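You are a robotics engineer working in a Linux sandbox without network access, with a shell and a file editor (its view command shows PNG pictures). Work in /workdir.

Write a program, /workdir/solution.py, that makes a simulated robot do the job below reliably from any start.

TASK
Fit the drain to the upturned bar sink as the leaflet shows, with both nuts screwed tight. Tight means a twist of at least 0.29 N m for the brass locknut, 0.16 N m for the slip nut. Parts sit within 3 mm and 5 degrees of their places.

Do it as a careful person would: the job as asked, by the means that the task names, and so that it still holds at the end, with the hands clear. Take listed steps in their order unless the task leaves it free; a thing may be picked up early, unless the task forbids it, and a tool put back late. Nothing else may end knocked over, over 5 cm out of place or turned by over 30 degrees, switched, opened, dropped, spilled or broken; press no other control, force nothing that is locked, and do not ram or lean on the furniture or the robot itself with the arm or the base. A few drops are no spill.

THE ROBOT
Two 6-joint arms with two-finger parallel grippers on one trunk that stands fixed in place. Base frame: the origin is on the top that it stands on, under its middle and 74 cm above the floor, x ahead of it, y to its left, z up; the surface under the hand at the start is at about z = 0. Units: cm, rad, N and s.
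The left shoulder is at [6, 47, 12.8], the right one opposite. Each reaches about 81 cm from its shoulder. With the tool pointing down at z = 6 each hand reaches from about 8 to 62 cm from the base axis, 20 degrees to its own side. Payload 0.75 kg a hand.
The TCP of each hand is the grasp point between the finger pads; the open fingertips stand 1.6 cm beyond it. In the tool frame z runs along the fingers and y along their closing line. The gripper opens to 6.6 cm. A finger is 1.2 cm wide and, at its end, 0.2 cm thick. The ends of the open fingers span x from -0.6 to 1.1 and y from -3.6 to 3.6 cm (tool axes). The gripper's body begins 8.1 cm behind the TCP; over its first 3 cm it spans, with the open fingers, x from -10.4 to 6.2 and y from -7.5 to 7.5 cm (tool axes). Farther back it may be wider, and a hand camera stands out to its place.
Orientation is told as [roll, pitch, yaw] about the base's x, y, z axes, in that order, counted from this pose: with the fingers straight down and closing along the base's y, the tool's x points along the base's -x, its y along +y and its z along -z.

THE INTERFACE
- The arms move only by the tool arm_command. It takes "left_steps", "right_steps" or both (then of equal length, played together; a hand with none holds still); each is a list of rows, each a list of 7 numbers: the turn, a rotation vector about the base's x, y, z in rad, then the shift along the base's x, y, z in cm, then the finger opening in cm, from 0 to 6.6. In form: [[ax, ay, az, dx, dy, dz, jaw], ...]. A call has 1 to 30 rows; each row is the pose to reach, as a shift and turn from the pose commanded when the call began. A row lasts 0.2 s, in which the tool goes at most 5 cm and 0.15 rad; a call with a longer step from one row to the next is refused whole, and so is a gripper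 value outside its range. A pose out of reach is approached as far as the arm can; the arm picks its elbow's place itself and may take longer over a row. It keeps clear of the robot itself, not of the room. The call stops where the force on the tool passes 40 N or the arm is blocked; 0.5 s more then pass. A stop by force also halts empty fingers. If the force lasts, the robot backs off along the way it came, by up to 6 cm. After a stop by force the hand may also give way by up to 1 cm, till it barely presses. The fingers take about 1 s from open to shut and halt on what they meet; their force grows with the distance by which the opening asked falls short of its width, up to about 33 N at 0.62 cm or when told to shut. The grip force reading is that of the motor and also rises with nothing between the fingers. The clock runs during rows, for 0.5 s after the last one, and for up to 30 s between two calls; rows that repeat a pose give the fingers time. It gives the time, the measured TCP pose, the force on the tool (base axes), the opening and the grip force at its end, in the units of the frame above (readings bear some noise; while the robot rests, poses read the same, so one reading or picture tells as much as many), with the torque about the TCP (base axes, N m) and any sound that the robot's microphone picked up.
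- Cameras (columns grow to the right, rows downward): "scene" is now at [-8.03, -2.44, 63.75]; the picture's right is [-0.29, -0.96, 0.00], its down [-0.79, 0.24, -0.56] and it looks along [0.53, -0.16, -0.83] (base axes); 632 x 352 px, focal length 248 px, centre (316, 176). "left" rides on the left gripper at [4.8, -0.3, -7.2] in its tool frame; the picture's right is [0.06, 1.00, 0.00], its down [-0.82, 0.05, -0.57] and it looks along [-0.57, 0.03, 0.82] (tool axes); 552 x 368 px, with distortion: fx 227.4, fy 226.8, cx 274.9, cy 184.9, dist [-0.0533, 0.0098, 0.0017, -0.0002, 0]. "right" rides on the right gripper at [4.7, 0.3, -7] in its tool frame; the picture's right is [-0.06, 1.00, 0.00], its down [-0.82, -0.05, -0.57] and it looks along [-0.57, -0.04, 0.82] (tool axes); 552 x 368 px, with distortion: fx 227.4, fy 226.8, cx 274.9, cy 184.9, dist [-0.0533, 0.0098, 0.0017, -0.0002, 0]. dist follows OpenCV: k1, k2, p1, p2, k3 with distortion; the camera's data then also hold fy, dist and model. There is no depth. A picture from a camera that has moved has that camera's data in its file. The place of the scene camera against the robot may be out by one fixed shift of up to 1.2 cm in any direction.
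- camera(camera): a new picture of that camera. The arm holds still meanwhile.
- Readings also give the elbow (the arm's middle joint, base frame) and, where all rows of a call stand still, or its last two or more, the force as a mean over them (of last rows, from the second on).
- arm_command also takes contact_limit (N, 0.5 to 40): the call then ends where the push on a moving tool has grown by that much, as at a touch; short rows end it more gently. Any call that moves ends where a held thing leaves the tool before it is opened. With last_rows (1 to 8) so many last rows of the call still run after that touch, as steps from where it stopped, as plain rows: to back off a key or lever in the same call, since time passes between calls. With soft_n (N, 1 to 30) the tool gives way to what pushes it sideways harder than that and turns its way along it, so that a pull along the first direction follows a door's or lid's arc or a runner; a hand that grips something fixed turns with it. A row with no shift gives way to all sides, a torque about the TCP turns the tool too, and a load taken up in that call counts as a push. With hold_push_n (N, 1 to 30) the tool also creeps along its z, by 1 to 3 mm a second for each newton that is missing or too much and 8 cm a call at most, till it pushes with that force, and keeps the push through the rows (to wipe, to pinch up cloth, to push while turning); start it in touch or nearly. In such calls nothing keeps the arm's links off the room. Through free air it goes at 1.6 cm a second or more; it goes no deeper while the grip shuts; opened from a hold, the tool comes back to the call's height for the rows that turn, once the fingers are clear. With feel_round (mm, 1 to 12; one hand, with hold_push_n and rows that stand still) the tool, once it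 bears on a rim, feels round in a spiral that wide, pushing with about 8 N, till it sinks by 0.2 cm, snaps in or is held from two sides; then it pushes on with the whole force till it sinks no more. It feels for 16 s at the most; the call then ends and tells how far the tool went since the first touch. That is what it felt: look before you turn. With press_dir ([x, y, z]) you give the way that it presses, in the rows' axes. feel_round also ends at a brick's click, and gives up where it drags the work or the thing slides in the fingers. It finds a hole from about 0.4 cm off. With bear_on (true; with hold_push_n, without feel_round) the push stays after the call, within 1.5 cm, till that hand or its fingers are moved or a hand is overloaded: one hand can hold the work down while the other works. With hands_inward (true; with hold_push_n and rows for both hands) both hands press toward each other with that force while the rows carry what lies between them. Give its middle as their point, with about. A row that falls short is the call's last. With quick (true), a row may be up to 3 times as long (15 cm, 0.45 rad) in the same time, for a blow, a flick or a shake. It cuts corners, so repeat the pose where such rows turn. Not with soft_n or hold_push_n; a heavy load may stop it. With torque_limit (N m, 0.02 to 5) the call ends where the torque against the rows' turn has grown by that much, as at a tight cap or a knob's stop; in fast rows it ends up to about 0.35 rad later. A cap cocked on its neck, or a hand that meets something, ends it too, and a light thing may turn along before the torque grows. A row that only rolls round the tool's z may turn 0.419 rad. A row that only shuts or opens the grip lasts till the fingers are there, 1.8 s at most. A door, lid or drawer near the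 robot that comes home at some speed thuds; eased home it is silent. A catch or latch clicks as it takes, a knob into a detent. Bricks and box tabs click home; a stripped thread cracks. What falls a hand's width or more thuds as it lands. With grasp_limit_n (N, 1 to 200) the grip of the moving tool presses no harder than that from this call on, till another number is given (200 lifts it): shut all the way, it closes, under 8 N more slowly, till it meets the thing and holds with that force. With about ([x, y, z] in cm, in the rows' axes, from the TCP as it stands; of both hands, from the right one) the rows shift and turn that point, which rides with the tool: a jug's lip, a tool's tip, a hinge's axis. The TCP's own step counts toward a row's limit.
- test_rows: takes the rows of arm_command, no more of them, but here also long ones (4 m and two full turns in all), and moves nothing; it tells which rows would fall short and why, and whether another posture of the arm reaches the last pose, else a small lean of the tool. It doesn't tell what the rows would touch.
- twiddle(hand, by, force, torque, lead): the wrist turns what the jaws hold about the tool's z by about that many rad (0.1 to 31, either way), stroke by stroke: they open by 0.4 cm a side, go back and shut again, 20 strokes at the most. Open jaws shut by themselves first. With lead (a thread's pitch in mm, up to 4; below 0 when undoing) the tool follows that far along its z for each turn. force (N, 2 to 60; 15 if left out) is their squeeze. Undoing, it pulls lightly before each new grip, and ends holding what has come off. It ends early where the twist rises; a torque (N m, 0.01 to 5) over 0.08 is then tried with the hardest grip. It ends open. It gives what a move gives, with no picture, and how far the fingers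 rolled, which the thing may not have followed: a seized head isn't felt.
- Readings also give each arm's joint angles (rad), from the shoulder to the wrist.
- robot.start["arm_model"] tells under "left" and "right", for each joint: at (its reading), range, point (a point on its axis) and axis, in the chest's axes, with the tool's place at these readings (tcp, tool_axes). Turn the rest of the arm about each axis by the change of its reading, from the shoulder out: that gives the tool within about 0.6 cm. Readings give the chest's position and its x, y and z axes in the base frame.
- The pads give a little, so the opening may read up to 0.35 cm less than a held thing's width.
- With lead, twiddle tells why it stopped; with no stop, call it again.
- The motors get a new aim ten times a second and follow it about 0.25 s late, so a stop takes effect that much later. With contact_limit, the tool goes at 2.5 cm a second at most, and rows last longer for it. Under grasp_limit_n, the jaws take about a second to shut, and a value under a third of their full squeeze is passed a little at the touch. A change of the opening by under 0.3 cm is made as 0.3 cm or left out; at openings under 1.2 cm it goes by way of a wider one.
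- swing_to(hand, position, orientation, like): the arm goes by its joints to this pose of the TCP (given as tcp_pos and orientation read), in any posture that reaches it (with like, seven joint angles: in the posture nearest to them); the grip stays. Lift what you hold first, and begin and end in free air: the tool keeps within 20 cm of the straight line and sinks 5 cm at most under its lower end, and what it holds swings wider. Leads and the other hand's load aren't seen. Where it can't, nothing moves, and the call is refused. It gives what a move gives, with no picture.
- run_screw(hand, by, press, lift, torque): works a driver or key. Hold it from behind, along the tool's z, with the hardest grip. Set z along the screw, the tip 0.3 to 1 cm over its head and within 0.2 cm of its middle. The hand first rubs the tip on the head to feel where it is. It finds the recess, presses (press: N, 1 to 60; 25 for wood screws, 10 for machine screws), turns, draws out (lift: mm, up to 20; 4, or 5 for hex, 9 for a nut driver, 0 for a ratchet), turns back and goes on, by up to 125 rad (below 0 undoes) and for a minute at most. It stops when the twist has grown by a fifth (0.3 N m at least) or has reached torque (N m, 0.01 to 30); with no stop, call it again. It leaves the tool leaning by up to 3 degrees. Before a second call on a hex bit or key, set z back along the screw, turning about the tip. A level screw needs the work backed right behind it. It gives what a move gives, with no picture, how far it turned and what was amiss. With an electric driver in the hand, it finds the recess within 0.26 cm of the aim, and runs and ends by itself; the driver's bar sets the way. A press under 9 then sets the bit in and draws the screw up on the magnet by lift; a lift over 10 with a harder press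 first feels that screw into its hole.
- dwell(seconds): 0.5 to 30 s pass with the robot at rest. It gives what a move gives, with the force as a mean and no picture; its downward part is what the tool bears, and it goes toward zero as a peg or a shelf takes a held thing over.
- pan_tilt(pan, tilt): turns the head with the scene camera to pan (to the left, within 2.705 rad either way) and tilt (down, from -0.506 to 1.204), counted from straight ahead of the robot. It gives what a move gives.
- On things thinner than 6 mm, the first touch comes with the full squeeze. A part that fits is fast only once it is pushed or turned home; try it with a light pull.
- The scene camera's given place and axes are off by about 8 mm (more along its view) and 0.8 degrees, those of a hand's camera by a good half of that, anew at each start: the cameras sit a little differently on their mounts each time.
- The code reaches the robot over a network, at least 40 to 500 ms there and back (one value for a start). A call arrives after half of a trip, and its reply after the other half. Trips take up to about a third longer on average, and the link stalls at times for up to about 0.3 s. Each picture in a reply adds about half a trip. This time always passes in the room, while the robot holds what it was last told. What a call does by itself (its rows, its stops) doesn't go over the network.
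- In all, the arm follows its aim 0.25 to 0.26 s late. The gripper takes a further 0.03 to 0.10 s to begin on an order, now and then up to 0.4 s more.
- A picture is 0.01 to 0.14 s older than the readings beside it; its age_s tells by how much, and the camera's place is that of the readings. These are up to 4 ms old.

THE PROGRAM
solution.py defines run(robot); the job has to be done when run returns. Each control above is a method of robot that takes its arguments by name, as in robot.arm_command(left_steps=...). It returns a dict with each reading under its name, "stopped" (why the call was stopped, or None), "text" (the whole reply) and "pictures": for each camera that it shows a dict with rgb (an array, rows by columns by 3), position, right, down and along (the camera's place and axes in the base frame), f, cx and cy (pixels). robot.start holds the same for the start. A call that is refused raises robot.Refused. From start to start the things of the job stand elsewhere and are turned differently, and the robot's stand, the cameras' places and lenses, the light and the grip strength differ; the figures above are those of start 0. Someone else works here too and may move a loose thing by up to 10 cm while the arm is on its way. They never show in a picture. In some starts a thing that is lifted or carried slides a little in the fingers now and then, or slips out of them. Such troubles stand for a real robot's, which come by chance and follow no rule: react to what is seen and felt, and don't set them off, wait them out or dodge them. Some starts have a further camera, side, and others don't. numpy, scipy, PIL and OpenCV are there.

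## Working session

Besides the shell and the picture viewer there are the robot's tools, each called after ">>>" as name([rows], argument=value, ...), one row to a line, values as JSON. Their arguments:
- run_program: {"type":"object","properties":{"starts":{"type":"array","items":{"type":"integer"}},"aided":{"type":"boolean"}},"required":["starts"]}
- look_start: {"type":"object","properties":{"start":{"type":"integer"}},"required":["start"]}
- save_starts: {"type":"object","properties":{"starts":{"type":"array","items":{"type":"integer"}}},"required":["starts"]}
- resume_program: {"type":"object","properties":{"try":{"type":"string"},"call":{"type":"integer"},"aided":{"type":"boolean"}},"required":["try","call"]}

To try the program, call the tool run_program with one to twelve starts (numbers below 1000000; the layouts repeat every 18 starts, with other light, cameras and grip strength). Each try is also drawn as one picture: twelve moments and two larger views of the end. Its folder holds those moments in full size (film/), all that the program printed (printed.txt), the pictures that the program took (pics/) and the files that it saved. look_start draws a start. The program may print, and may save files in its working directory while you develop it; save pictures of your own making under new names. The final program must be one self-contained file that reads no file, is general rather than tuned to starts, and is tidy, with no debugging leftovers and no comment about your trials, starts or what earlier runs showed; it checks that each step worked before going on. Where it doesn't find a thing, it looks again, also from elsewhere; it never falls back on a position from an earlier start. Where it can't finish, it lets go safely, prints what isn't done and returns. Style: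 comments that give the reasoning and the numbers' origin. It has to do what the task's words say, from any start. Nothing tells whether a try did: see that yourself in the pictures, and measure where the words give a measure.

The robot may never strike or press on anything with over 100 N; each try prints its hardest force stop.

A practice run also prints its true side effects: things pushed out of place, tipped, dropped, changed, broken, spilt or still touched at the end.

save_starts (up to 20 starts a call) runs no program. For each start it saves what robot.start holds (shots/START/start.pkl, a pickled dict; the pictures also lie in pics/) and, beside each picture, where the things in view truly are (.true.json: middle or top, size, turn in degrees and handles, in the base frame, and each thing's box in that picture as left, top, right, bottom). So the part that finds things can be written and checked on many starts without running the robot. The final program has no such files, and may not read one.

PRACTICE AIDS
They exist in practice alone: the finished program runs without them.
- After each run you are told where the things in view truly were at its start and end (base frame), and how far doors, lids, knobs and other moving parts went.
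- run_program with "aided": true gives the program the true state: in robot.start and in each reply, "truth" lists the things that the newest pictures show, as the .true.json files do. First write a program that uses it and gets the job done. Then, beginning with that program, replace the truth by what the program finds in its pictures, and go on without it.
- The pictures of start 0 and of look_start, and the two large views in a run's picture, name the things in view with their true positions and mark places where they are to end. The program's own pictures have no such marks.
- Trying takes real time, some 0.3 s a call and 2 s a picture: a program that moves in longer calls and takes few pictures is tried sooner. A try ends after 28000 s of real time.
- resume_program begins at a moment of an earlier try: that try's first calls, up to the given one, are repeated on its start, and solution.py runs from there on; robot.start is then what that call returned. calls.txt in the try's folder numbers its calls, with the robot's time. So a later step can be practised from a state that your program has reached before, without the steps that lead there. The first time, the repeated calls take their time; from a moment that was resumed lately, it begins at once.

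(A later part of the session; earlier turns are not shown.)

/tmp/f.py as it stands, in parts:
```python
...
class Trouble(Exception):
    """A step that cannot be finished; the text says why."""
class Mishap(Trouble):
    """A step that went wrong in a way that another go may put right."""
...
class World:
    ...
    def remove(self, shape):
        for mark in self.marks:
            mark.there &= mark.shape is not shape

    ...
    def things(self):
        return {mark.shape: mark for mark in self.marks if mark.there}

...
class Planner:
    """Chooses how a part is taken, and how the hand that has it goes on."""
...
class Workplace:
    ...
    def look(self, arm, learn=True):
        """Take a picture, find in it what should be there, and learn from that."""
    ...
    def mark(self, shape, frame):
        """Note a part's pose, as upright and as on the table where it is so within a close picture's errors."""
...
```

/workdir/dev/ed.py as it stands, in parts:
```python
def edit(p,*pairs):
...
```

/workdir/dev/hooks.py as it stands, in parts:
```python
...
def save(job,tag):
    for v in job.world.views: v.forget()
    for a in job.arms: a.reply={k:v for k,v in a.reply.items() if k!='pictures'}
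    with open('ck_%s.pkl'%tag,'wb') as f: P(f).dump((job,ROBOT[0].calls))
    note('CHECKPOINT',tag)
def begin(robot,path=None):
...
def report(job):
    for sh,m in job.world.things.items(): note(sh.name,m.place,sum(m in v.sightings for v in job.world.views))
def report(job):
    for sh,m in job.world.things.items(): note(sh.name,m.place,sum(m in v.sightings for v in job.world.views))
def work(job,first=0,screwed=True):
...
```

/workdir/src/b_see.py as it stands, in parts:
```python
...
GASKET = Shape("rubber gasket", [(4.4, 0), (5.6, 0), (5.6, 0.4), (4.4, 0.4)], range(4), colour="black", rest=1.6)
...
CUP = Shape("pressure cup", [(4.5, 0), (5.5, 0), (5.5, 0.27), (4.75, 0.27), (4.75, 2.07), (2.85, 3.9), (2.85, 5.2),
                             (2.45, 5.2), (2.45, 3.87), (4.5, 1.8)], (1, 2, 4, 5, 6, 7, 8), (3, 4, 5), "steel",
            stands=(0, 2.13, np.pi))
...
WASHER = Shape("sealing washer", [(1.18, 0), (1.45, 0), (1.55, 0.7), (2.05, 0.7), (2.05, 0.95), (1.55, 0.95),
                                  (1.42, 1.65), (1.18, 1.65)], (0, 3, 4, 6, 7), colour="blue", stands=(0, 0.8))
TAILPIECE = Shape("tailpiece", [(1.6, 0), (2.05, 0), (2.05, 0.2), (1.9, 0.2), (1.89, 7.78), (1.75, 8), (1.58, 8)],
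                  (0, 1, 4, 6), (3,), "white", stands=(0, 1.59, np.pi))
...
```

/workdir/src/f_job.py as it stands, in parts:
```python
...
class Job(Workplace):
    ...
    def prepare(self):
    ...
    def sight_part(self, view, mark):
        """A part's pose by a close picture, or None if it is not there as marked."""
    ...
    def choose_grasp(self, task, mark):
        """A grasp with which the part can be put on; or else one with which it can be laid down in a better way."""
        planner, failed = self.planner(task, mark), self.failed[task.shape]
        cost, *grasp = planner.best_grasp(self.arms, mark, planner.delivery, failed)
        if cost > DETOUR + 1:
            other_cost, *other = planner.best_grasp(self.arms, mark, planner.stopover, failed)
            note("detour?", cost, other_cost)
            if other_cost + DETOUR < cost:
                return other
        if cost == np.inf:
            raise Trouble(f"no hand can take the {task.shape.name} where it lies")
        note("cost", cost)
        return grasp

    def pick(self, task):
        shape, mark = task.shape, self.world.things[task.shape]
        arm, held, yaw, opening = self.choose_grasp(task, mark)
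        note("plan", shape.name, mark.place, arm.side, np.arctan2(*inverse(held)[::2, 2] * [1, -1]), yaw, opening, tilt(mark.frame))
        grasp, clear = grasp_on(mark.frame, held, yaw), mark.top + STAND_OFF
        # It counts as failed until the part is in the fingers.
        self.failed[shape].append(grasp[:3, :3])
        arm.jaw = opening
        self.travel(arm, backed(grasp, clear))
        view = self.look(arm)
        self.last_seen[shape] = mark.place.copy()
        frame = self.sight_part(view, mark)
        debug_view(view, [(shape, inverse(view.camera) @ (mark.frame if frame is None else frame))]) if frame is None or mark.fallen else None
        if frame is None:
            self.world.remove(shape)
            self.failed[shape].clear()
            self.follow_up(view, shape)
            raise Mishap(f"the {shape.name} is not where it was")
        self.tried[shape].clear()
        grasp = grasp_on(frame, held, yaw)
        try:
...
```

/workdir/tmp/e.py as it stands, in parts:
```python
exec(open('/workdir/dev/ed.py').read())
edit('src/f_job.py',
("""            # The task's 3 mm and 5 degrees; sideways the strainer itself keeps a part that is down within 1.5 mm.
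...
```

```bash
cd /workdir; cat src/c_world.py src/d_room.py
```

```text
# --------------------------------------------------------------------- world

# How much of an arm's error changes from picture to picture: the joints buzz by an encoder step.
JITTER = np.r_[[6e-4] * 6, [0] * 12, [7e-4] * 3, [0.015] * 3]


class Mark:
    """A shape at one place, for as long as nobody moves it.  It stands upright unless it has fallen."""

    def __init__(self, shape, place, doubt, turn=None):
        self.shape, self.doubt, self.there = shape, np.array(doubt, float), True
        self.first, self.place = np.array(place, float), np.array(place, float)
        self.fallen = turn is not None
        # However it has rolled, its y axis is taken to be level.
        self.turn = tipped(np.arctan2(turn[1, 2], turn[0, 2]), tilt(turn)) if self.fallen else np.eye(3)

    @property
    def frame(self):
        return pose(self.turn, self.place)

    @property
    def top(self):
        return carry(self.frame, self.shape.hull)[:, 2].max()

    @property
    def drum(self):
        """The upright drum round it, as an obstacle."""
        middle = carry(self.frame, self.shape.middle)
        return block(middle, self.top, length((carry(self.frame, self.shape.hull) - middle)[:, :2]).max())


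class World:
    """All sightings, and the arms' errors and the marks' places that explain them best."""

    def __init__(self, arms):
        self.arms, self.views, self.marks = arms, [], []
        self.start = {arm: np.zeros(len(DOUBT)) for arm in arms}
        self.doubt = {arm: np.diag(DOUBT**2) for arm in arms}
        self.adjust()

    def seat_camera(self, views):
        arm = views[0].arm
        mount = slice(CAM_TURN.start, CAM_SHIFT.stop)
        self.start[arm][mount], self.doubt[arm][mount, mount] = measure_mount(views)
        arm.error[mount] = self.start[arm][mount]

    def add(self, shape, place, doubt, turn=None):
        """Note a shape's new place.  Its old mark still serves the older pictures."""
        self.remove(shape)
        self.marks.append(Mark(shape, place, doubt, turn))
        self.spread = block_diag(self.spread, np.diag(np.square(doubt)))
        return self.marks[-1]

    def remove(self, shape):
        for mark in self.marks:
            mark.there &= mark.shape is not shape

    @property
    def things(self):
        return {mark.shape: mark for mark in self.marks if mark.there}

    def motions(self, view):
        """How each of the arm's errors turns and shifts the camera, in base axes."""
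        arm, stand = view.arm, view.arm.stand()
        tool, places, axes = arm.chain(arm.true_angles(view.angles))
        tool, places, axes = stand @ tool, carry(stand, places), axes @ stand[:3, :3].T
        camera, own = tool @ arm.mount, tool[:3, :3].T
        turns, shifts = np.zeros((2, len(DOUBT), 3))
        turns[OFFSET], shifts[OFFSET] = axes, np.cross(places, axes)
        levers = arm.levers(view.angles)[:, None]
        turns[FLEX], shifts[FLEX] = levers * turns[OFFSET], levers * shifts[OFFSET]
        shifts[STAND] = np.eye(3)
        turns[TIP], shifts[TIP] = np.eye(3), np.cross(places[0], np.eye(3))
        turns[CAM_TURN], shifts[CAM_TURN] = own, np.cross(camera[:3, 3], own)
        shifts[CAM_SHIFT] = own
        return camera, turns, shifts

    def slopes(self, view, motions, mark, frame):
        """How a sighting's five numbers change with all the unknowns, and with one picture's jitter."""
        camera, turns, shifts = motions
        tilts = np.cross(Z, turns) @ camera[:3, :3] @ frame[:3, :3]
        own = np.c_[-(np.cross(turns, mark.place + mark.shape.middle) + shifts) @ camera[:3, :3],
                    -tilts[:, 1], tilts[:, 0]].T
        whole = np.zeros((5, len(self.arms) * len(DOUBT) + 3 * len(self.marks)))
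        first = self.arms.index(view.arm) * len(DOUBT)
        whole[:, first:first + len(DOUBT)] = own
        first = len(self.arms) * len(DOUBT) + 3 * self.marks.index(mark)
        whole[:3, first:first + 3] = camera[:3, :3].T
        return whole, own * JITTER

    def adjust(self, leniencies=(12, 12)):
        """Least squares; a sighting counts half once its squared error is that many variances."""
        for leniency in leniencies:
            firmness = np.linalg.inv(block_diag(*[self.doubt[arm] for arm in self.arms],
                                                *[np.diag(mark.doubt**2) for mark in self.marks]))
            pull = firmness @ np.concatenate([arm.error - self.start[arm] for arm in self.arms]
                                             + [mark.place - mark.first for mark in self.marks])
            for view in self.views:
                if not view.sightings:
                    continue
                motions = self.motions(view)
                misses, slopes, jitters, spreads = [], [], [], []
                for mark, sighting in view.sightings.items():
                    miss = difference(sighting.frame, inverse(motions[0]) @ mark.frame, mark.shape)
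                    slope, jitter = self.slopes(view, motions, mark, sighting.frame)
                    spread = sighting.spread + jitter @ jitter.T
                    sighting.strain = miss @ np.linalg.solve(spread, miss)
                    misses.append(miss), slopes.append(slope), jitters.append(jitter)
                    spreads.append(sighting.spread + spread * sighting.strain / leniency)
                slopes, jitters = np.vstack(slopes), np.vstack(jitters)
                weighted = np.linalg.solve(block_diag(*spreads) + jitters @ jitters.T, slopes)
                firmness += slopes.T @ weighted
                pull += weighted.T @ np.concatenate(misses)
            self.spread = np.linalg.inv(firmness)
            steps = np.split(-self.spread @ pull, np.cumsum([len(DOUBT)] * len(self.arms)))
            for arm, step in zip(self.arms, steps):
                arm.error += step
            for mark, step in zip(self.marks, steps[-1].reshape(-1, 3)):
                mark.place += step

    def screen(self, view):
        """Tell a view which things may hide others from it."""
        to_camera = inverse(view.camera)
        view.blockers = [(shape, to_camera @ mark.frame) for shape, mark in self.things.items()]
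        view.blockers += [(BOWL, frame) for shape, frame in view.blockers if shape is STRAINER]

    def sight(self, view, mark):
        """Find a mark in a picture, round about where it should show.  Gives a Sighting, or None."""
        motions = self.motions(view)
        guess = inverse(motions[0]) @ mark.frame
        middle = carry(guess, mark.shape.middle)
        if length(middle) > 65 or middle[2] < 0.5 * length(middle):
            return None
        slope, jitter = self.slopes(view, motions, mark, guess)
        # The arm's model leaves about a millimetre unexplained.
        spread = slope @ self.spread @ slope.T + jitter @ jitter.T + np.diag([0.08**2] * 3 + [0.005**2] * 2)
        reach = min(2.5 * np.sqrt(np.linalg.eigvalsh(spread[:3, :3])[-1]), 2.5)
        sighting = view.find(mark.shape, guess, reach, 0.02 + np.sqrt(spread[3, 3] + spread[4, 4]))
        if sighting is None:
            return None
        miss = difference(sighting.frame, guess, mark.shape)
        return sighting if miss @ np.linalg.solve(spread + sighting.spread, miss) < 40 else None

    def sight_all(self, view):
        """Only what stands upright serves to calibrate, since only its tilt is known."""
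        view.sightings = {mark: sighting for mark in self.things.values()
                          if not mark.fallen and (sighting := self.sight(view, mark))}

    def local_place(self, view, mark):
        """A mark's place for work from this picture's pose: what the picture itself shows counts most."""
        if mark not in view.sightings:
            return mark.place.copy()
        sighting, turn = view.sightings[mark], view.camera[:3, :3]
        seen = carry(view.camera @ sighting.frame, mark.shape.middle) - mark.shape.middle
        doubt = np.diag([0.12, 0.12, 0.08])**2
        return mark.place + doubt @ np.linalg.solve(doubt + turn @ sighting.spread[:3, :3] @ turn.T, seen - mark.place)


# ---------------------------------------------------------------------- room

def block(place, top, rounding, half=(0, 0), yaw=0.0):
    """An upright obstacle: a box with round corners, or with no straight sides a drum."""
    return np.r_[place[:2], top, rounding, half, yaw]


def distance(points, blocks):
    """From each point to the nearest block; below 0 inside one."""
    x, y, top, rounding, long, wide, yaw = np.transpose(blocks)
    dx, dy = points[:, :1] - x, points[:, 1:2] - y
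    along = np.abs(dx * np.cos(yaw) + dy * np.sin(yaw)) - long
    across = np.abs(dy * np.cos(yaw) - dx * np.sin(yaw)) - wide

    def beyond(first, second):
        return np.hypot(np.maximum(first, 0), np.maximum(second, 0)) + np.minimum(np.maximum(first, second), 0)
    return beyond(beyond(along, across) - rounding, points[:, 2:] - top).min(1)


def sink_blocks(yaw):
    """The rim, the cleats that hold it, and the bowl."""
    return [block(0 * Z, 0.6, 0.3, (13.1, 14.5), yaw), block(0 * Z, 2.1, 0, (5, 17.3), yaw),
            block(0 * Z, 11.5, 2, (8.3, 10), yaw)]


def rack_blocks(yaw):
    """The bar on which a ring lies, and its two feet."""
    feet = [block(spin(Z * yaw) @ X * 4.5 * side, 1.6, 0, (0.8, 3), yaw) for side in (-1, 1)]
    return [block(0 * Z, 1.6, 0, (6.7, 1.7), yaw)] + feet


def leaflet_blocks(x, y, yaw):
    """An A3 sheet that leans back from its foot by 27 degrees, as a flight of steps."""
    return [block([x, y, 0] + spin(Z * yaw) @ X * (10 + 1.1 * k), 4.5 * (k + 1), 0.8, (10 - 1.1 * k, 21), yaw)
            for k in range(6)]


# The arms' feet and turrets; the foot and pole of the head, with the centimetre that the robot keeps from them.
OWN_BLOCKS = [block((6, side * 47), top, radius) for side in (-1, 1) for top, radius in ((1.6, 10.5), (17, 7.2))] \
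    + [block((0, 0), 6, 5.8), block((0, 0), 13, 4.8), block((-1, 0), 70, 3.5)]
# The gripper's body with its camera, as a box with its empty corners cut off.
BODY = np.array([(x, side * y, z) for z in (-8.1, -11.1) for side in (-1, 1)
                 for x, y in ((-10.4, 0), (-10.4, 3.5), (-7, 5.5), (-4, 7.5), (0, 7.5), (4, 7.5), (6.2, 3.5), (6.2, 0))]
                + [(x, y, -6.6) for x in (3, 6.8) for y in (-2.3, 2.3)] + [(x, 0, -8.1) for x in (-7, -3.5, 0)])
TIP_DEPTH = 1.61
TIP_CORNERS = np.array([(-0.6, 0, TIP_DEPTH), (1, 0, TIP_DEPTH)])


def bearing(arm, point):
    return np.arctan2(*(point - arm.shoulder)[1::-1])


def hand_points(opening):
    """Points on the hand's outside, in tool axes.  The fingers thicken from their tips up."""
    return np.array([(x, side * min(opening / 2 + y, 7.5), TIP_DEPTH - up)
                     for up in (0, 1, 2.5, 4.5, 7) for side in (-1, 1)
                     for x in (-0.6 - 0.28 * up, 1.1 + 0.15 * up) for y in (0, 0.3 + 0.43 * up)] + list(BODY))


def elbow_room(arm, tool, hand, blocks):
    """How near the hand and the forearm (4 cm round their middle line) come to any block."""
    joints = arm.chain(arm.unchain(tool))[1]
    spine = np.vstack([carry(tool, [-13 * Z, -17 * Z]), np.linspace(joints[4], joints[2], 7)])
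    return min(distance(carry(tool, hand), blocks).min(), distance(spine, blocks).min() - 4)


def raised(arm, tool, height):
    """The pose lifted to a height; drawn in or out, and the fingers let hang, as far as the arm needs for that."""
    lifted = moved(tool, Z * max(height - tool[2, 3], 0))
    wrist = (carry(lifted, -LINKS[5]) - arm.shoulder) * [1, 1, 0]
    way, plumb = wrist / length(wrist) * np.sign(30 - length(wrist)), np.cross(Z, tool[:3, 2])
    choices = (pose(spin(plumb * share) @ lifted[:3, :3], lifted[:3, 3] + way * step)
               for step in range(22) for share in (0, 0.5, 1))
    return next((each for each in choices if arm.ease(each) > 0.28), lifted)


def leeway(arm, route, hand, blocks):
    """The share, up to 1, that a route keeps of 0.15 rad from the joints' ends and 2.5 cm from all things."""
    tools = [arm.tool_at(angles) for first, last in zip(route, route[1:]) for angles in arm.line(first, last)[::2]]
    return min(min(1, arm.ease(tool) / 0.15, elbow_room(arm, tool, hand, blocks) / 2.5) for tool in tools)


# -------------------------------------------------------------------- grasps

# Over the top of a part: where a held part waits, and where the fingertips wait for a look.
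HOVER, STAND_OFF = 2.0, 3.5
# The middle of the pads' width, in tool x.
PINCH_X = 0.25
YAWS = np.arange(-np.pi, np.pi, np.pi / 18)


class Task:
    """How a part is held, and where it goes.

    pinch is the point between the pads in the part's axes, and sunk how far the
    fingertips pass it, though never below floor; the pads meet it at width, with
    force.  Then come heights of the part's underside over the strainer's top: at
    entry it starts to slide onto base, at loose the fingers let go, and at rest it
    stays.  A nut has a thread too: (pitch, its height when home, the twist asked).
    Fingers that lean from the part's axis by more than most_lean would run into it.
    """

    def __init__(self, shape, pinch, sunk, floor, width, force, base, entry, loose, rest, thread=None, most_lean=np.pi):
        self.shape, self.pinch, self.sunk, self.floor = shape, np.array(pinch, float), sunk, floor
        self.width, self.force, self.base, self.thread = width, force, base, thread
        self.entry, self.loose, self.rest, self.most_lean = entry, loose, rest, most_lean
        self.by_wall = self.pinch[1] > 0
        self.opening = min(width + 1.4, OPEN)

    def held(self, lean, side):
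        """The part's pose in tool axes, for a hand that leans so from the part's axis."""
        turn = heading(0, lean)
        tool = pose(turn, self.pinch * [1, side, 1] - turn @ [PINCH_X, 0, TIP_DEPTH - self.sunk])
        return inverse(moved(tool, Z * max(self.floor - carry(tool, TIP_CORNERS)[:, 2].min(), 0)))


# In the leaflet's order.  The rings are wider than the jaws open, so they are taken by their wall,
# and let go where the inner finger still clears the strainer's neck.
TASKS = (Task(GASKET, (0, 5, 0.2), 0.55, -1, 1.2, 12, STRAINER, 0, -3.4, -8.8),
         Task(RING, (0, 5, 0.1), 0.55, -1, 1.2, 12, STRAINER, 0, -3.4, -8.4),
         Task(CUP, (0, 0, 4.7), 0.6, 4.05, 5.7, 20, STRAINER, 0, -8.0, -8.2, most_lean=1.65),
         Task(LOCKNUT, (0, 0, 0.55), 0.6, 0, 5.95, 20, STRAINER, 0, -2.1, -2.28, (0.175, -3.0, 0.29)),
         Task(WASHER, (0, 0, 0.82), 0.35, 0.2, 4.1, 8, STRAINER, 0, -0.45, -0.7),
         Task(TAILPIECE, (0, 0, 4), 1.2, 0, 3.8, 15, WASHER, 0.95, 0.3, 0.27),
         Task(SLIP_NUT, (0, 0, 0.9), 0.6, 0.1, 5.4, 15, TAILPIECE, 8.25, 0.1, -0.06, (0.215, -0.75, 0.16)))
# An upturned cup hides its neck under its flange, so it is taken by that and laid on its side first.
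CUP_BY_FLANGE = Task(CUP, (0, 5, 0.13), 0.9, -1, 1.1, 25, STRAINER, 0, -8.0, -8.2)


def tool_for(held, place, yaw):
    """The tool's pose that has a held part upright at a place."""
    return pose(spin(Z * yaw), place) @ inverse(held)


def reach_cost(ease):
    """Near its ends an arm steers badly."""
    return np.inf if ease < 0.17 else 10 * max(0.55 - ease, 0)**2


def backed(tool, height):
    """The pose drawn back along the fingers till their tips are at a height."""
    return moved(tool, tool[:3, 2] * (height - carry(tool, TIP_DEPTH * Z)[2]) / tool[2, 2])


def grasp_on(frame, held, yaw):
    return frame @ tool_for(held, 0 * Z, yaw)


def shortfall(tool, hand):
    """By how much a hand is too low for the table; a tilt that is 2 degrees out counts more farther from the tips."""
    return max((0.03 * (1 + TIP_DEPTH - hand[:, 2]) - carry(tool, hand)[:, 2]).max(), 0)


class Planner:
    """Chooses how a part is taken, and how the hand that has it goes on."""

    def __init__(self, task, strainer, blocks):
        self.task, self.strainer, self.blocks = task, strainer, blocks
        self.hand, self.clearings = hand_points(task.opening), {}

    def delivery(self, arm, held):
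        """The cost and the yaw with which an arm best brings the held part to its place."""
        lean, outward = np.pi - tilt(held), bearing(arm, self.strainer)

        def cost(yaw):
            hover, loose = (tool_for(held, self.strainer + Z * height, outward + yaw)
                            for height in (self.task.entry + HOVER, self.task.loose))
            if lean > 1.38 or distance(carry(loose, BODY), self.blocks).min() < 0.3:
                return np.inf
            # A hand that is nearly level sees the strainer badly.
            return reach_cost(min(arm.ease(hover), arm.ease(loose))) + 0.1 * yaw**2 + 20 * max(lean - 1.15, 0)**2
        return min((cost(yaw), outward + yaw) for yaw in YAWS[::2])

    def awkwardness(self, arm, tool):
        """The cost of a pose near the table, for the arm's reach and the room round it."""
        if arm.ease(tool) < 0.2:
            return np.inf
        room = elbow_room(arm, tool, self.hand, self.blocks)
        return reach_cost(arm.ease(tool)) + 4 * max(1 - room / 4, 0)**2 if room > 1 else np.inf

    def clearings_for(self, arm):
        """A few free places on the table within easy reach of an arm."""
        if arm not in self.clearings:
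            side = np.sign(arm.shoulder[1])
            places = lattice(np.arange(12, self.strainer[0] + 12, 2), side * np.arange(14, 56, 2), 0)
            reaches = length((places - arm.shoulder)[:, :2])
            merits = np.minimum(distance(places, self.blocks), 12) - 0.5 * np.abs(reaches - 32)
            self.clearings[arm] = []
            for _ in range(4):
                self.clearings[arm].append(places[merits.argmax()])
                merits[length(places - self.clearings[arm][-1]) < 9] = -np.inf
        return self.clearings[arm]

    def stopover(self, arm, held):
        """The cost and the tool's pose with which the held part is best left on the table for a fresh grasp.

        The hand can turn a part by about a right angle there, so a nut that is upside down is stood on its edge.
        """
        best, shape = (np.inf, None), self.task.shape
        for stance in shape.stances(YAWS[::3]):
            # Getting nearer to upright counts for more than any ease of the move.
            slant = 5 * tilt(stance)
            for yaw in (0, np.pi) if tilt(stance) % np.pi else YAWS[::3]:
                tool = grasp_on(stance, held, yaw)
                # A ring that hangs above the fingertips is let fall the last few millimetres.
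                tool = moved(tool, Z * (0.05 if tilt(stance) else min(shortfall(tool, self.hand) + 0.05, 1)))
                if shortfall(tool, self.hand) > 0.15:
                    continue
                for place in self.clearings_for(arm):
                    cost = slant + (np.pi - tilt(tool))**2
                    if cost < best[0]:
                        cost += self.awkwardness(arm, moved(tool, place))
                        cost += 3 * max(shape.radius + 3 - distance(place[None], self.blocks)[0], 0)
                    if cost < best[0] and 1 < tilt(stance) < 2.5:
                        fresh = grasp_on(moved(stance, place), self.task.held(min(tilt(stance) - 0.5, 1.3), 1), 0)
                        way = (fresh, backed(fresh, 2 * shape.radius + STAND_OFF))
                        cost += min(sum(self.awkwardness(arm, each) for each in way), 3)
                    if cost < best[0]:
                        best = cost, moved(tool, place)
        return best

    def grasps(self, arm, mark, sequel):
        """All grasps on a part that clear the table, as (cost, arm, tool, yaw); the sequel's cost is part of theirs.

        The sink lies at the edge of both arms' reach, so the hand mostly has to lean
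        there; since the part must stay upright, it is picked with that same lean.
        """
        # Over the sink, the forearm would pass too near what is already fitted.
        crossing = 3.0 * ((mark.place[1] - self.strainer[1]) * arm.shoulder[1] < 0)
        for lean, side in lattice(np.arange(-31, 32) / 10, (-1, 1) if self.task.by_wall else 1):
            if abs(abs(lean) - tilt(mark.frame)) > 1.25 or abs(lean) > self.task.most_lean:
                continue
            held, onward = self.task.held(lean, side), None
            for yaw in YAWS:
                tool = grasp_on(mark.frame, held, yaw)
                # The pads reach this far down a part's side; a grasp that is raised by more would miss it.
                lift = shortfall(tool, self.hand)
                if lift > 0.8 or tilt(tool) < np.pi - 1.25 or arm.ease(tool) < 0.17:
                    continue
                onward = sequel(arm, held)[0] if onward is None else onward
                if onward == np.inf:
                    break
                cost = 3 * (np.pi - tilt(tool))**2 + reach_cost(arm.ease(tool)) + 0.03 * arm.unchain(tool)[5]**2
                yield crossing + onward + cost + 3 * lift, arm, moved(tool, Z * lift), yaw

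    def crowding(self, arm, mark, grasp, opening):
        """The cost of the things that stand round a grasp and round the way to it."""
        # The hand is steered to a millimetre at the part, but only to a centimetre on its way.
        closest = elbow_room(arm, grasp, hand_points(opening), self.blocks)
        if closest < 0.15:
            return np.inf
        look = backed(grasp, mark.top + STAND_OFF)
        high = raised(arm, look, self.strainer[2] + 8)
        tools = [between(look, high, share) for share in (0, 0.3, 0.6, 1)]
        room = np.array([elbow_room(arm, tool, self.hand, self.blocks) for tool in tools])
        if room.min() < 1 or min(map(arm.ease, tools)) < 0.15:
            return np.inf
        return 4 * (np.maximum(1 - np.r_[closest / 3, room / 4], 0)**2).sum() + 8 * max(0.7 - closest, 0)

    def best_grasp(self, arms, mark, sequel, failed):
        """The best way to take a part: (cost, arm, held, yaw, opening).  One that is like a failed one costs more."""
        best, task = (np.inf, None, None, None, None), self.task
        grasps = [each for arm in arms if length((mark.place - arm.shoulder)[:2]) < 80
                  for each in self.grasps(arm, mark, sequel)]
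        for cost, arm, grasp, yaw in sorted(grasps, key=lambda each: each[0]):
            cost += sum(length(spin_of(turn @ grasp[:3, :3].T)) < 0.5 for turn in failed)
            # In a tight corner the jaws open less, and on top of a fixture the fingertips stop short.
            for opening, lift in ((task.opening, 0), (min(task.width + 0.8, OPEN), 0), (task.opening, 0.3)):
                total, tool = cost + task.opening - opening + 3 * lift, moved(grasp, Z * lift)
                total += self.crowding(arm, mark, tool, opening) if total < best[0] else 0
                if total < best[0]:
                    best = (total, arm, inverse(tool) @ mark.frame @ pose(spin(Z * yaw)), yaw, opening)
        return best
```

```bash
cd /workdir; ls dev; cat dev/mk.sh dev/r1.py; echo ------; cat dev/r5.py
```

```text
__pycache__
ba.py
ba2.py
base0.py
e1.py
e2.py
e3.py
e4.py
e5.py
e6.py
e7.py
ed.py
final.py
geo.py
hooks.py
lathe.py
ld.py
mk.sh
mont.py
off.py
r1.py
r2.py
r3.py
r4.py
r5.py
r6.py
sfm.py
solution_027.py
t1.py
t10.py
t11.py
t12.py
t13.py
t14.py
t15.py
t16.py
t17.py
t18.py
t19.py
t2.py
t20.py
t21.py
t22.py
t23.py
t24.py
t25.py
t26.py
t27.py
t28.py
t29.py
t3.py
t30.py
t31.py
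t32.py
t33.py
t34.py
t35.py
t36.py
t37.py
t38.py
t39.py
t4.py
t40.py
t41.py
t42.py
t43.py
t44.py
t45.py
t46.py
t47.py
t48.py
t49.py
t5.py
t50.py
t51.py
t52.py
t53.py
t54.py
t6.py
t60.py
t61.py
t62.py
t7.py
t8.py
t9.py
#!/bin/bash
cd /workdir; cat src/[a-f]_*.py dev/hooks.py $1 > solution.py; python3 -c "import ast;ast.parse(open('solution.py').read())"
def run(robot):
    job=begin(robot)
    job.prepare(); report(job); save(job,'0')
    work(job)
------
def take(job,task):
    def step():
        if job.load and not job.load.pinched: job.lose()
        if not job.load:
            if task.shape not in job.world.things: job.hunt(task.shape,job.last_seen[task.shape])
            job.pick(CUP_BY_FLANGE if task.shape is CUP and tilt(job.world.things[CUP].frame)>2.6 else task)
        if job.planner(job.load.task).delivery(job.load.arm,job.load.held)[0]==np.inf:
            job.set_down(); raise Mishap('set down for a better grasp')
    persist(step)
def fling(job,task,rng):
    L=job.load; arm=L.arm; k=int(rng.integers(3,17)); rows=arm.rows; where=[None]
    def bad(path):
        R=rows(path)
        for r in R[k:]: r[6]=min(task.width+1.6,OPEN)
        where[0]=(arm.tool_at(path[min(k,len(path)-1)])@L.held)[:3,3]
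        return R[:k+2]
    cost,yaw=job.planner(task).delivery(arm,L.held)
    hover=tool_for(L.held,job.strainer+Z*(task.entry+HOVER),yaw); aside=0 if task.by_wall else task.shape.radius+2.5
    goal=max((moved(hover,hover[:3,1]*side*aside) for side in (-1,1)),key=arm.ease)
    def cut(path,finer=True):
        arm.command(bad(path[:30])); arm.aim=arm.aim_for(path[min(k+1,len(path)-1,29)]) if arm.sure else arm.aim; return True
    for o in job.arms:
        if o is not arm: job.park(o)
    if not arm.sure: return None
    arm.play=cut
    try: job.fly(arm,goal)
    except Mishap: pass
    finally: del arm.play
    arm.set_jaw(OPEN); job.lose(); job.robot.dwell(seconds=3)
    return k,where[0]
def tru(sh):
    t=[v for k,v in ROBOT[0].truth.items() if sh.name in k]; return t and (t[0]['centre'],t[0]['tilt'])
def run(robot):
    job=begin(robot); rng=np.random.default_rng(int(abs(robot.start['left_tcp_pos'][0])*1000))
    job.prepare(); report(job); save(job,'0'); dead=set(); n=0
    for i in list(rng.permutation(7))+list(rng.permutation([2,3,5,6])):
        task=TASKS[i]; sh=task.shape
        if sh in dead: continue
        try:
            take(job,task)
            r=fling(job,task,rng)
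            if r is None: job.set_down(); continue
            try: persist(job.hunt,sh,job.last_seen[sh])
            finally:
                m=job.world.things.get(sh); n+=1
                note('DROP',sh.name,r[0],'from',r[1].round(0),'true',tru(sh),'seen',m and (carry(m.frame,Z*sh.top/2).round(1),round(np.degrees(tilt(m.frame)))),'sink',job.strainer.round(0)); save(job,'d%d'%n)
            take(job,task); note('RETAKEN',sh.name,tru(sh),np.degrees(tilt(job.load.frame)))
            job.set_down()
        except Exception as t:
            note('FAILED',sh.name,repr(t))
            if not (isinstance(t,Mishap) and 'slipped' in str(t)): dead.add(sh)
            if not isinstance(t,Trouble): log(traceback.format_exc())
            if job.load: job.load.arm.set_jaw(OPEN); job.lose()
    job.finish()
```

```bash
cd /workdir; cp -r src src_030; cat > tmp/e_tw.py <<'EOF'
exec(open('/workdir/dev/ed.py').read())
edit('src/f_job.py',
('''        if cost == np.inf:
            raise Trouble(f"no hand can take the {task.shape.name} where it lies")
''','''        if cost == np.inf:
            # A part that seems to lie out of all reach may have been seen wrongly, so it is looked for anew.
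            self.world.remove(task.shape)
            raise Mishap(f"no hand can take the {task.shape.name} where it seems to lie")
'''),
('''        shape, mark = task.shape, self.world.things[task.shape]
        arm, held, yaw, opening = self.choose_grasp(task, mark)
''','''        shape, mark = task.shape, self.world.things[task.shape]
        self.last_seen[shape] = mark.place.copy()
        arm, held, yaw, opening = self.choose_grasp(task, mark)
'''),
('''        view = self.look(arm)
        self.last_seen[shape] = mark.place.copy()
        frame = self.sight_part(view, mark)
''','''        view = self.look(arm)
        frame = self.sight_part(view, mark)
'''))
EOF
python3 tmp/e_tw.py; diff src_030/f_job.py src/f_job.py; cat dev/hooks.py | head -80
cat > dev/r7.py <<'EOF'
def run(robot):
    job=begin(robot)
    job.prepare(); report(job); save(job,'0')
    best=Planner.best_grasp; left={GASKET:2,CUP:2,WASHER:2,TAILPIECE:2}
    def flaky(self,arms,mark,sequel,failed):
        if left.get(mark.shape,0)>0:
            left[mark.shape]-=1; return (np.inf,None,None,None,None)
        return best(self,arms,mark,sequel,failed)
    Planner.best_grasp=flaky
    work(job)
EOF
dev/mk.sh dev/r7.py
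```

```text
159c159,161
<             raise Trouble(f"no hand can take the {task.shape.name} where it lies")
---
>             # A part that seems to lie out of all reach may have been seen wrongly, so it is looked for anew.
>             self.world.remove(task.shape)
>             raise Mishap(f"no hand can take the {task.shape.name} where it seems to lie")
164a167
>         self.last_seen[shape] = mark.place.copy()
173d175
<         self.last_seen[shape] = mark.place.copy()

# ------------------------------------------------------------------ dev hooks
import pickle,time,os,sys,traceback
np.set_printoptions(precision=3,suppress=True,linewidth=200)
T0=time.time(); NPIC=[0]; ROBOT=[None]
LOG=[None]
def log(*a):
    if LOG[0] is None: LOG[0]=sys.stdout if os.environ.get('OFFLINE') else open('log.txt','w')
    print(*a,file=LOG[0],flush=True)
def note(*a): log('  [c%d %ds]'%(ROBOT[0].calls,time.time()-T0),*[round(float(x),3) if isinstance(x,(float,np.floating)) else x for x in a])
def debug_view(view,items):
    im=cv2.resize(np.clip(255*(np.clip(view.image[:,:,::-1],0,255)/255.)**0.8,0,255).astype(np.uint8),None,fx=2,fy=2,interpolation=cv2.INTER_CUBIC)
    for shape,fr in items:
        for u in view.project(view.template(shape,fr,5)[0]): cv2.circle(im,tuple(int(a) for a in np.round((u+.5)*2-.5)),1,(0,255,0),-1)
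    cv2.imwrite('dbg_%03d.jpg'%ROBOT[0].calls,im[::-1,::-1])
class Counted:
    def __init__(s,r,calls): s.r=r; s.calls=calls; s.start=r.start; s.Refused=r.Refused; s.truth={}; s.seen(r.start)
    def seen(s,reply):
        for t in reply.get('truth') or []:
            o=s.truth.get(t['name'])
            if o and (np.linalg.norm(np.subtract(o['centre'],t['centre']))>0.8 or abs(o['tilt']-t['tilt'])>2): log('      truth c%d'%s.calls,t['name'],t['centre'],t['tilt'])
            elif o: continue
            s.truth[t['name']]=t
    def __getattr__(s,n):
        f=getattr(s.r,n)
        def g(**k):
            s.calls+=1; reply=f(**k); s.seen(reply)
            if reply.get('stopped') or 'out of reach' in reply.get('text',''): note('STOPPED',n,reply.get('stopped'),reply['text'][:300].replace('\n',' | '))
            return reply
        return g
NAMED={k:v for k,v in list(globals().items()) if isinstance(v,Shape) or isinstance(v,type) and v.__module__==Shape.__module__}
NAMED.update(sink_blocks='sink_blocks',rack_blocks='rack_blocks',flange=CUP_BY_FLANGE)
NAMED.update({'task%d'%i:t for i,t in enumerate(TASKS)})
class P(pickle.Pickler):
    def persistent_id(s,o):
        if o is ROBOT[0]: return 'robot'
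        if isinstance(o,(Shape,type,Task)):
            for k,v in NAMED.items():
                if v is o: return k
class U(pickle.Unpickler):
    def persistent_load(s,k): return ROBOT[0] if k=='robot' else NAMED[k]
def save(job,tag):
    for v in job.world.views: v.forget()
    for a in job.arms: a.reply={k:v for k,v in a.reply.items() if k!='pictures'}
    with open('ck_%s.pkl'%tag,'wb') as f: P(f).dump((job,ROBOT[0].calls))
    note('CHECKPOINT',tag)
def begin(robot,path=None):
    ROBOT[0]=Counted(robot,0)
    if path is None: return Job(ROBOT[0])
    job,ROBOT[0].calls=U(open('/workdir/runs/'+path,'rb')).load()
    for m in job.world.marks:
        if not hasattr(m,'turn'): m.turn,m.fallen=np.eye(3),False
    job.fixtures=[f if len(f)==2 else (f[1],globals()[f[0]](f[2])) for f in job.fixtures]
    if not hasattr(job,'tried'): job.tried={s:[] for s in PARTS}
    if not hasattr(job,'failed'): job.failed={s:[] for s in PARTS}
    return job
def report(job):
    for sh,m in job.world.things.items(): note(sh.name,m.place,sum(m in v.sightings for v in job.world.views))
def report(job):
    for sh,m in job.world.things.items(): note(sh.name,m.place,sum(m in v.sightings for v in job.world.views))
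def work(job,first=0,screwed=True):
    try:
        for k,task in list(enumerate(TASKS))[first:]:
            if k>first or screwed:
                persist(job.fit,task); save(job,'%d'%(k+1))
            if task.thread: persist(job.screw,task); save(job,'%ds'%(k+1))
        print('ALL DONE'); note('ALL DONE')
    except Trouble as t:
        print('TROUBLE',t); note('TROUBLE',t); save(job,'trouble')
    job.finish()
```

>>> run_program(starts=[171,172,173], aided=true)

```text
start 171: the program ran to its end; ended at 816 s after 487 calls; force stops 0; side effects: none; picture: runs/031_start171/film.png
truly, at the start (base frame, cm): rubber gasket middle [22.0, 27.5, 1.8], turned -90.0 degrees; friction ring middle [37.0, 27.5, 1.7], turned -90.0 degrees; pressure cup middle [51.6, -9.4, 2.6], turned -163.0 degrees; sealing washer middle [32.9, -25.2, 0.8], turned -62.0 degrees; flanged tailpiece middle [23.9, -39.0, 4.0], turned -14.0 degrees; slip nut middle [21.5, 41.5, 0.8], turned -22.0 degrees; drain leaflet middle [57.1, 23.8, 13.3], turned -88.0 degrees
truly, at the end (base frame, cm): rubber gasket middle [27.4, 0.0, 11.4], turned 173.0 degrees; friction ring middle [27.6, 0.0, 11.7], turned -138.0 degrees; pressure cup middle [27.4, 0.0, 14.4], turned -141.0 degrees; flanged tailpiece middle [27.4, 0.0, 24.2], turned 0.0 degrees; brass locknut middle [27.5, 0.0, 17.5], turned -31.0 degrees; slip nut middle [27.5, 0.0, 20.1], turned 62.0 degrees; drain leaflet middle [57.1, 23.8, 13.3], turned -88.0 degrees
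Going at it again: no hand can take the rubber gasket where it seems to lie.
Going at it again: no hand can take the pressure cup where it seems to lie.
Going at it again: the pressure cup has left its place.
Going at it again: the pressure cup is not where it was.
The locknut is home; the wrist read 0.69 N m on it, where 0.29 N m is asked.
Going at it again: no hand can take the sealing washer where it seems to lie.
Going at it again: no hand can take the tailpiece where it seems to lie.
The slip nut is home; the wrist read 0.36 N m on it, where 0.16 N m is asked.
ALL DONE

start 172: the program ran to its end; ended at 1095 s after 521 calls; force stops 0; side effects: none; picture: runs/031_start172/film.png
truly, at the start (base frame, cm): rubber gasket middle [27.0, 27.5, 1.8], turned -90.0 degrees; friction ring middle [42.0, 27.5, 1.7], turned -90.0 degrees; pressure cup middle [50.9, -22.2, 2.6], turned -128.0 degrees; sealing washer middle [14.6, -23.8, 0.8], turned -66.0 degrees; flanged tailpiece middle [41.9, -45.5, 4.0], turned 65.0 degrees; brass locknut middle [31.4, -31.8, 0.6], turned -157.0 degrees; slip nut middle [39.4, 40.6, 0.8], turned -61.0 degrees; drain leaflet middle [60.8, 26.2, 13.3], turned -94.0 degrees
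truly, at the end (base frame, cm): rubber gasket middle [32.6, -0.1, 11.4], turned 150.0 degrees; friction ring middle [32.6, 0.1, 11.7], turned -92.0 degrees; pressure cup middle [32.6, 0.0, 14.4], turned -97.0 degrees; flanged tailpiece middle [32.5, -0.1, 24.3], turned 134.0 degrees; brass locknut middle [32.5, 0.0, 17.5], turned -149.0 degrees; slip nut middle [32.5, 0.0, 20.1], turned -86.0 degrees; drain leaflet middle [60.8, 26.2, 13.3], turned -94.0 degrees
Going at it again: no hand can take the rubber gasket where it seems to lie.
Going at it again: no hand can take the pressure cup where it seems to lie.
The locknut is home; the wrist read 0.76 N m on it, where 0.29 N m is asked.
Going at it again: no hand can take the sealing washer where it seems to lie.
Going at it again: no hand can take the tailpiece where it seems to lie.
The slip nut is home; the wrist read 0.63 N m on it, where 0.16 N m is asked.
ALL DONE

start 173: the program ran to its end; ended at 873 s after 473 calls; force stops 0; side effects: none; picture: runs/031_start173/film.png
truly, at the start (base frame, cm): rubber gasket middle [27.0, 22.5, 1.8], turned -90.0 degrees; friction ring middle [42.0, 22.5, 1.7], turned -90.0 degrees; pressure cup middle [50.3, -29.3, 2.6], turned 32.0 degrees; sealing washer middle [48.3, -46.7, 0.8], turned 79.0 degrees; flanged tailpiece middle [22.5, -26.1, 4.0], turned 33.0 degrees; brass locknut middle [30.9, -29.4, 0.6], turned -89.0 degrees; slip nut middle [43.7, 41.2, 0.8], turned 132.0 degrees; drain leaflet middle [61.6, 28.8, 13.3], turned -86.0 degrees
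truly, at the end (base frame, cm): rubber gasket middle [32.6, -5.0, 11.4], turned -103.0 degrees; friction ring middle [32.5, -4.9, 11.7], turned -113.0 degrees; pressure cup middle [32.5, -5.1, 14.4], turned 69.0 degrees; flanged tailpiece middle [32.5, -5.0, 24.3], turned -80.0 degrees; brass locknut middle [32.5, -5.0, 17.5], turned 164.0 degrees; slip nut middle [32.5, -5.0, 20.1], turned 109.0 degrees; drain leaflet middle [61.6, 28.8, 13.3], turned -86.0 degrees
Going at it again: no hand can take the rubber gasket where it seems to lie.
Going at it again: no hand can take the pressure cup where it seems to lie.
The locknut is home; the wrist read 0.77 N m on it, where 0.29 N m is asked.
Going at it again: no hand can take the sealing washer where it seems to lie.
Going at it again: no hand can take the tailpiece where it seems to lie.
The slip nut is home; the wrist read 0.47 N m on it, where 0.16 N m is asked.
ALL DONE
```

```bash
cd /workdir; python3 dev/final.py; cp solution.py dev/solution_032.py; md5sum solution.py; grep -n -i -E "truth|open\(|pickle|imwrite|start [0-9]|trial|earlier run" solution.py
```

```text
unused ['run']
undefined []
lines 2007 long []
ddf8414c2a4bdea926b4d7a7fee90956  solution.py
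```

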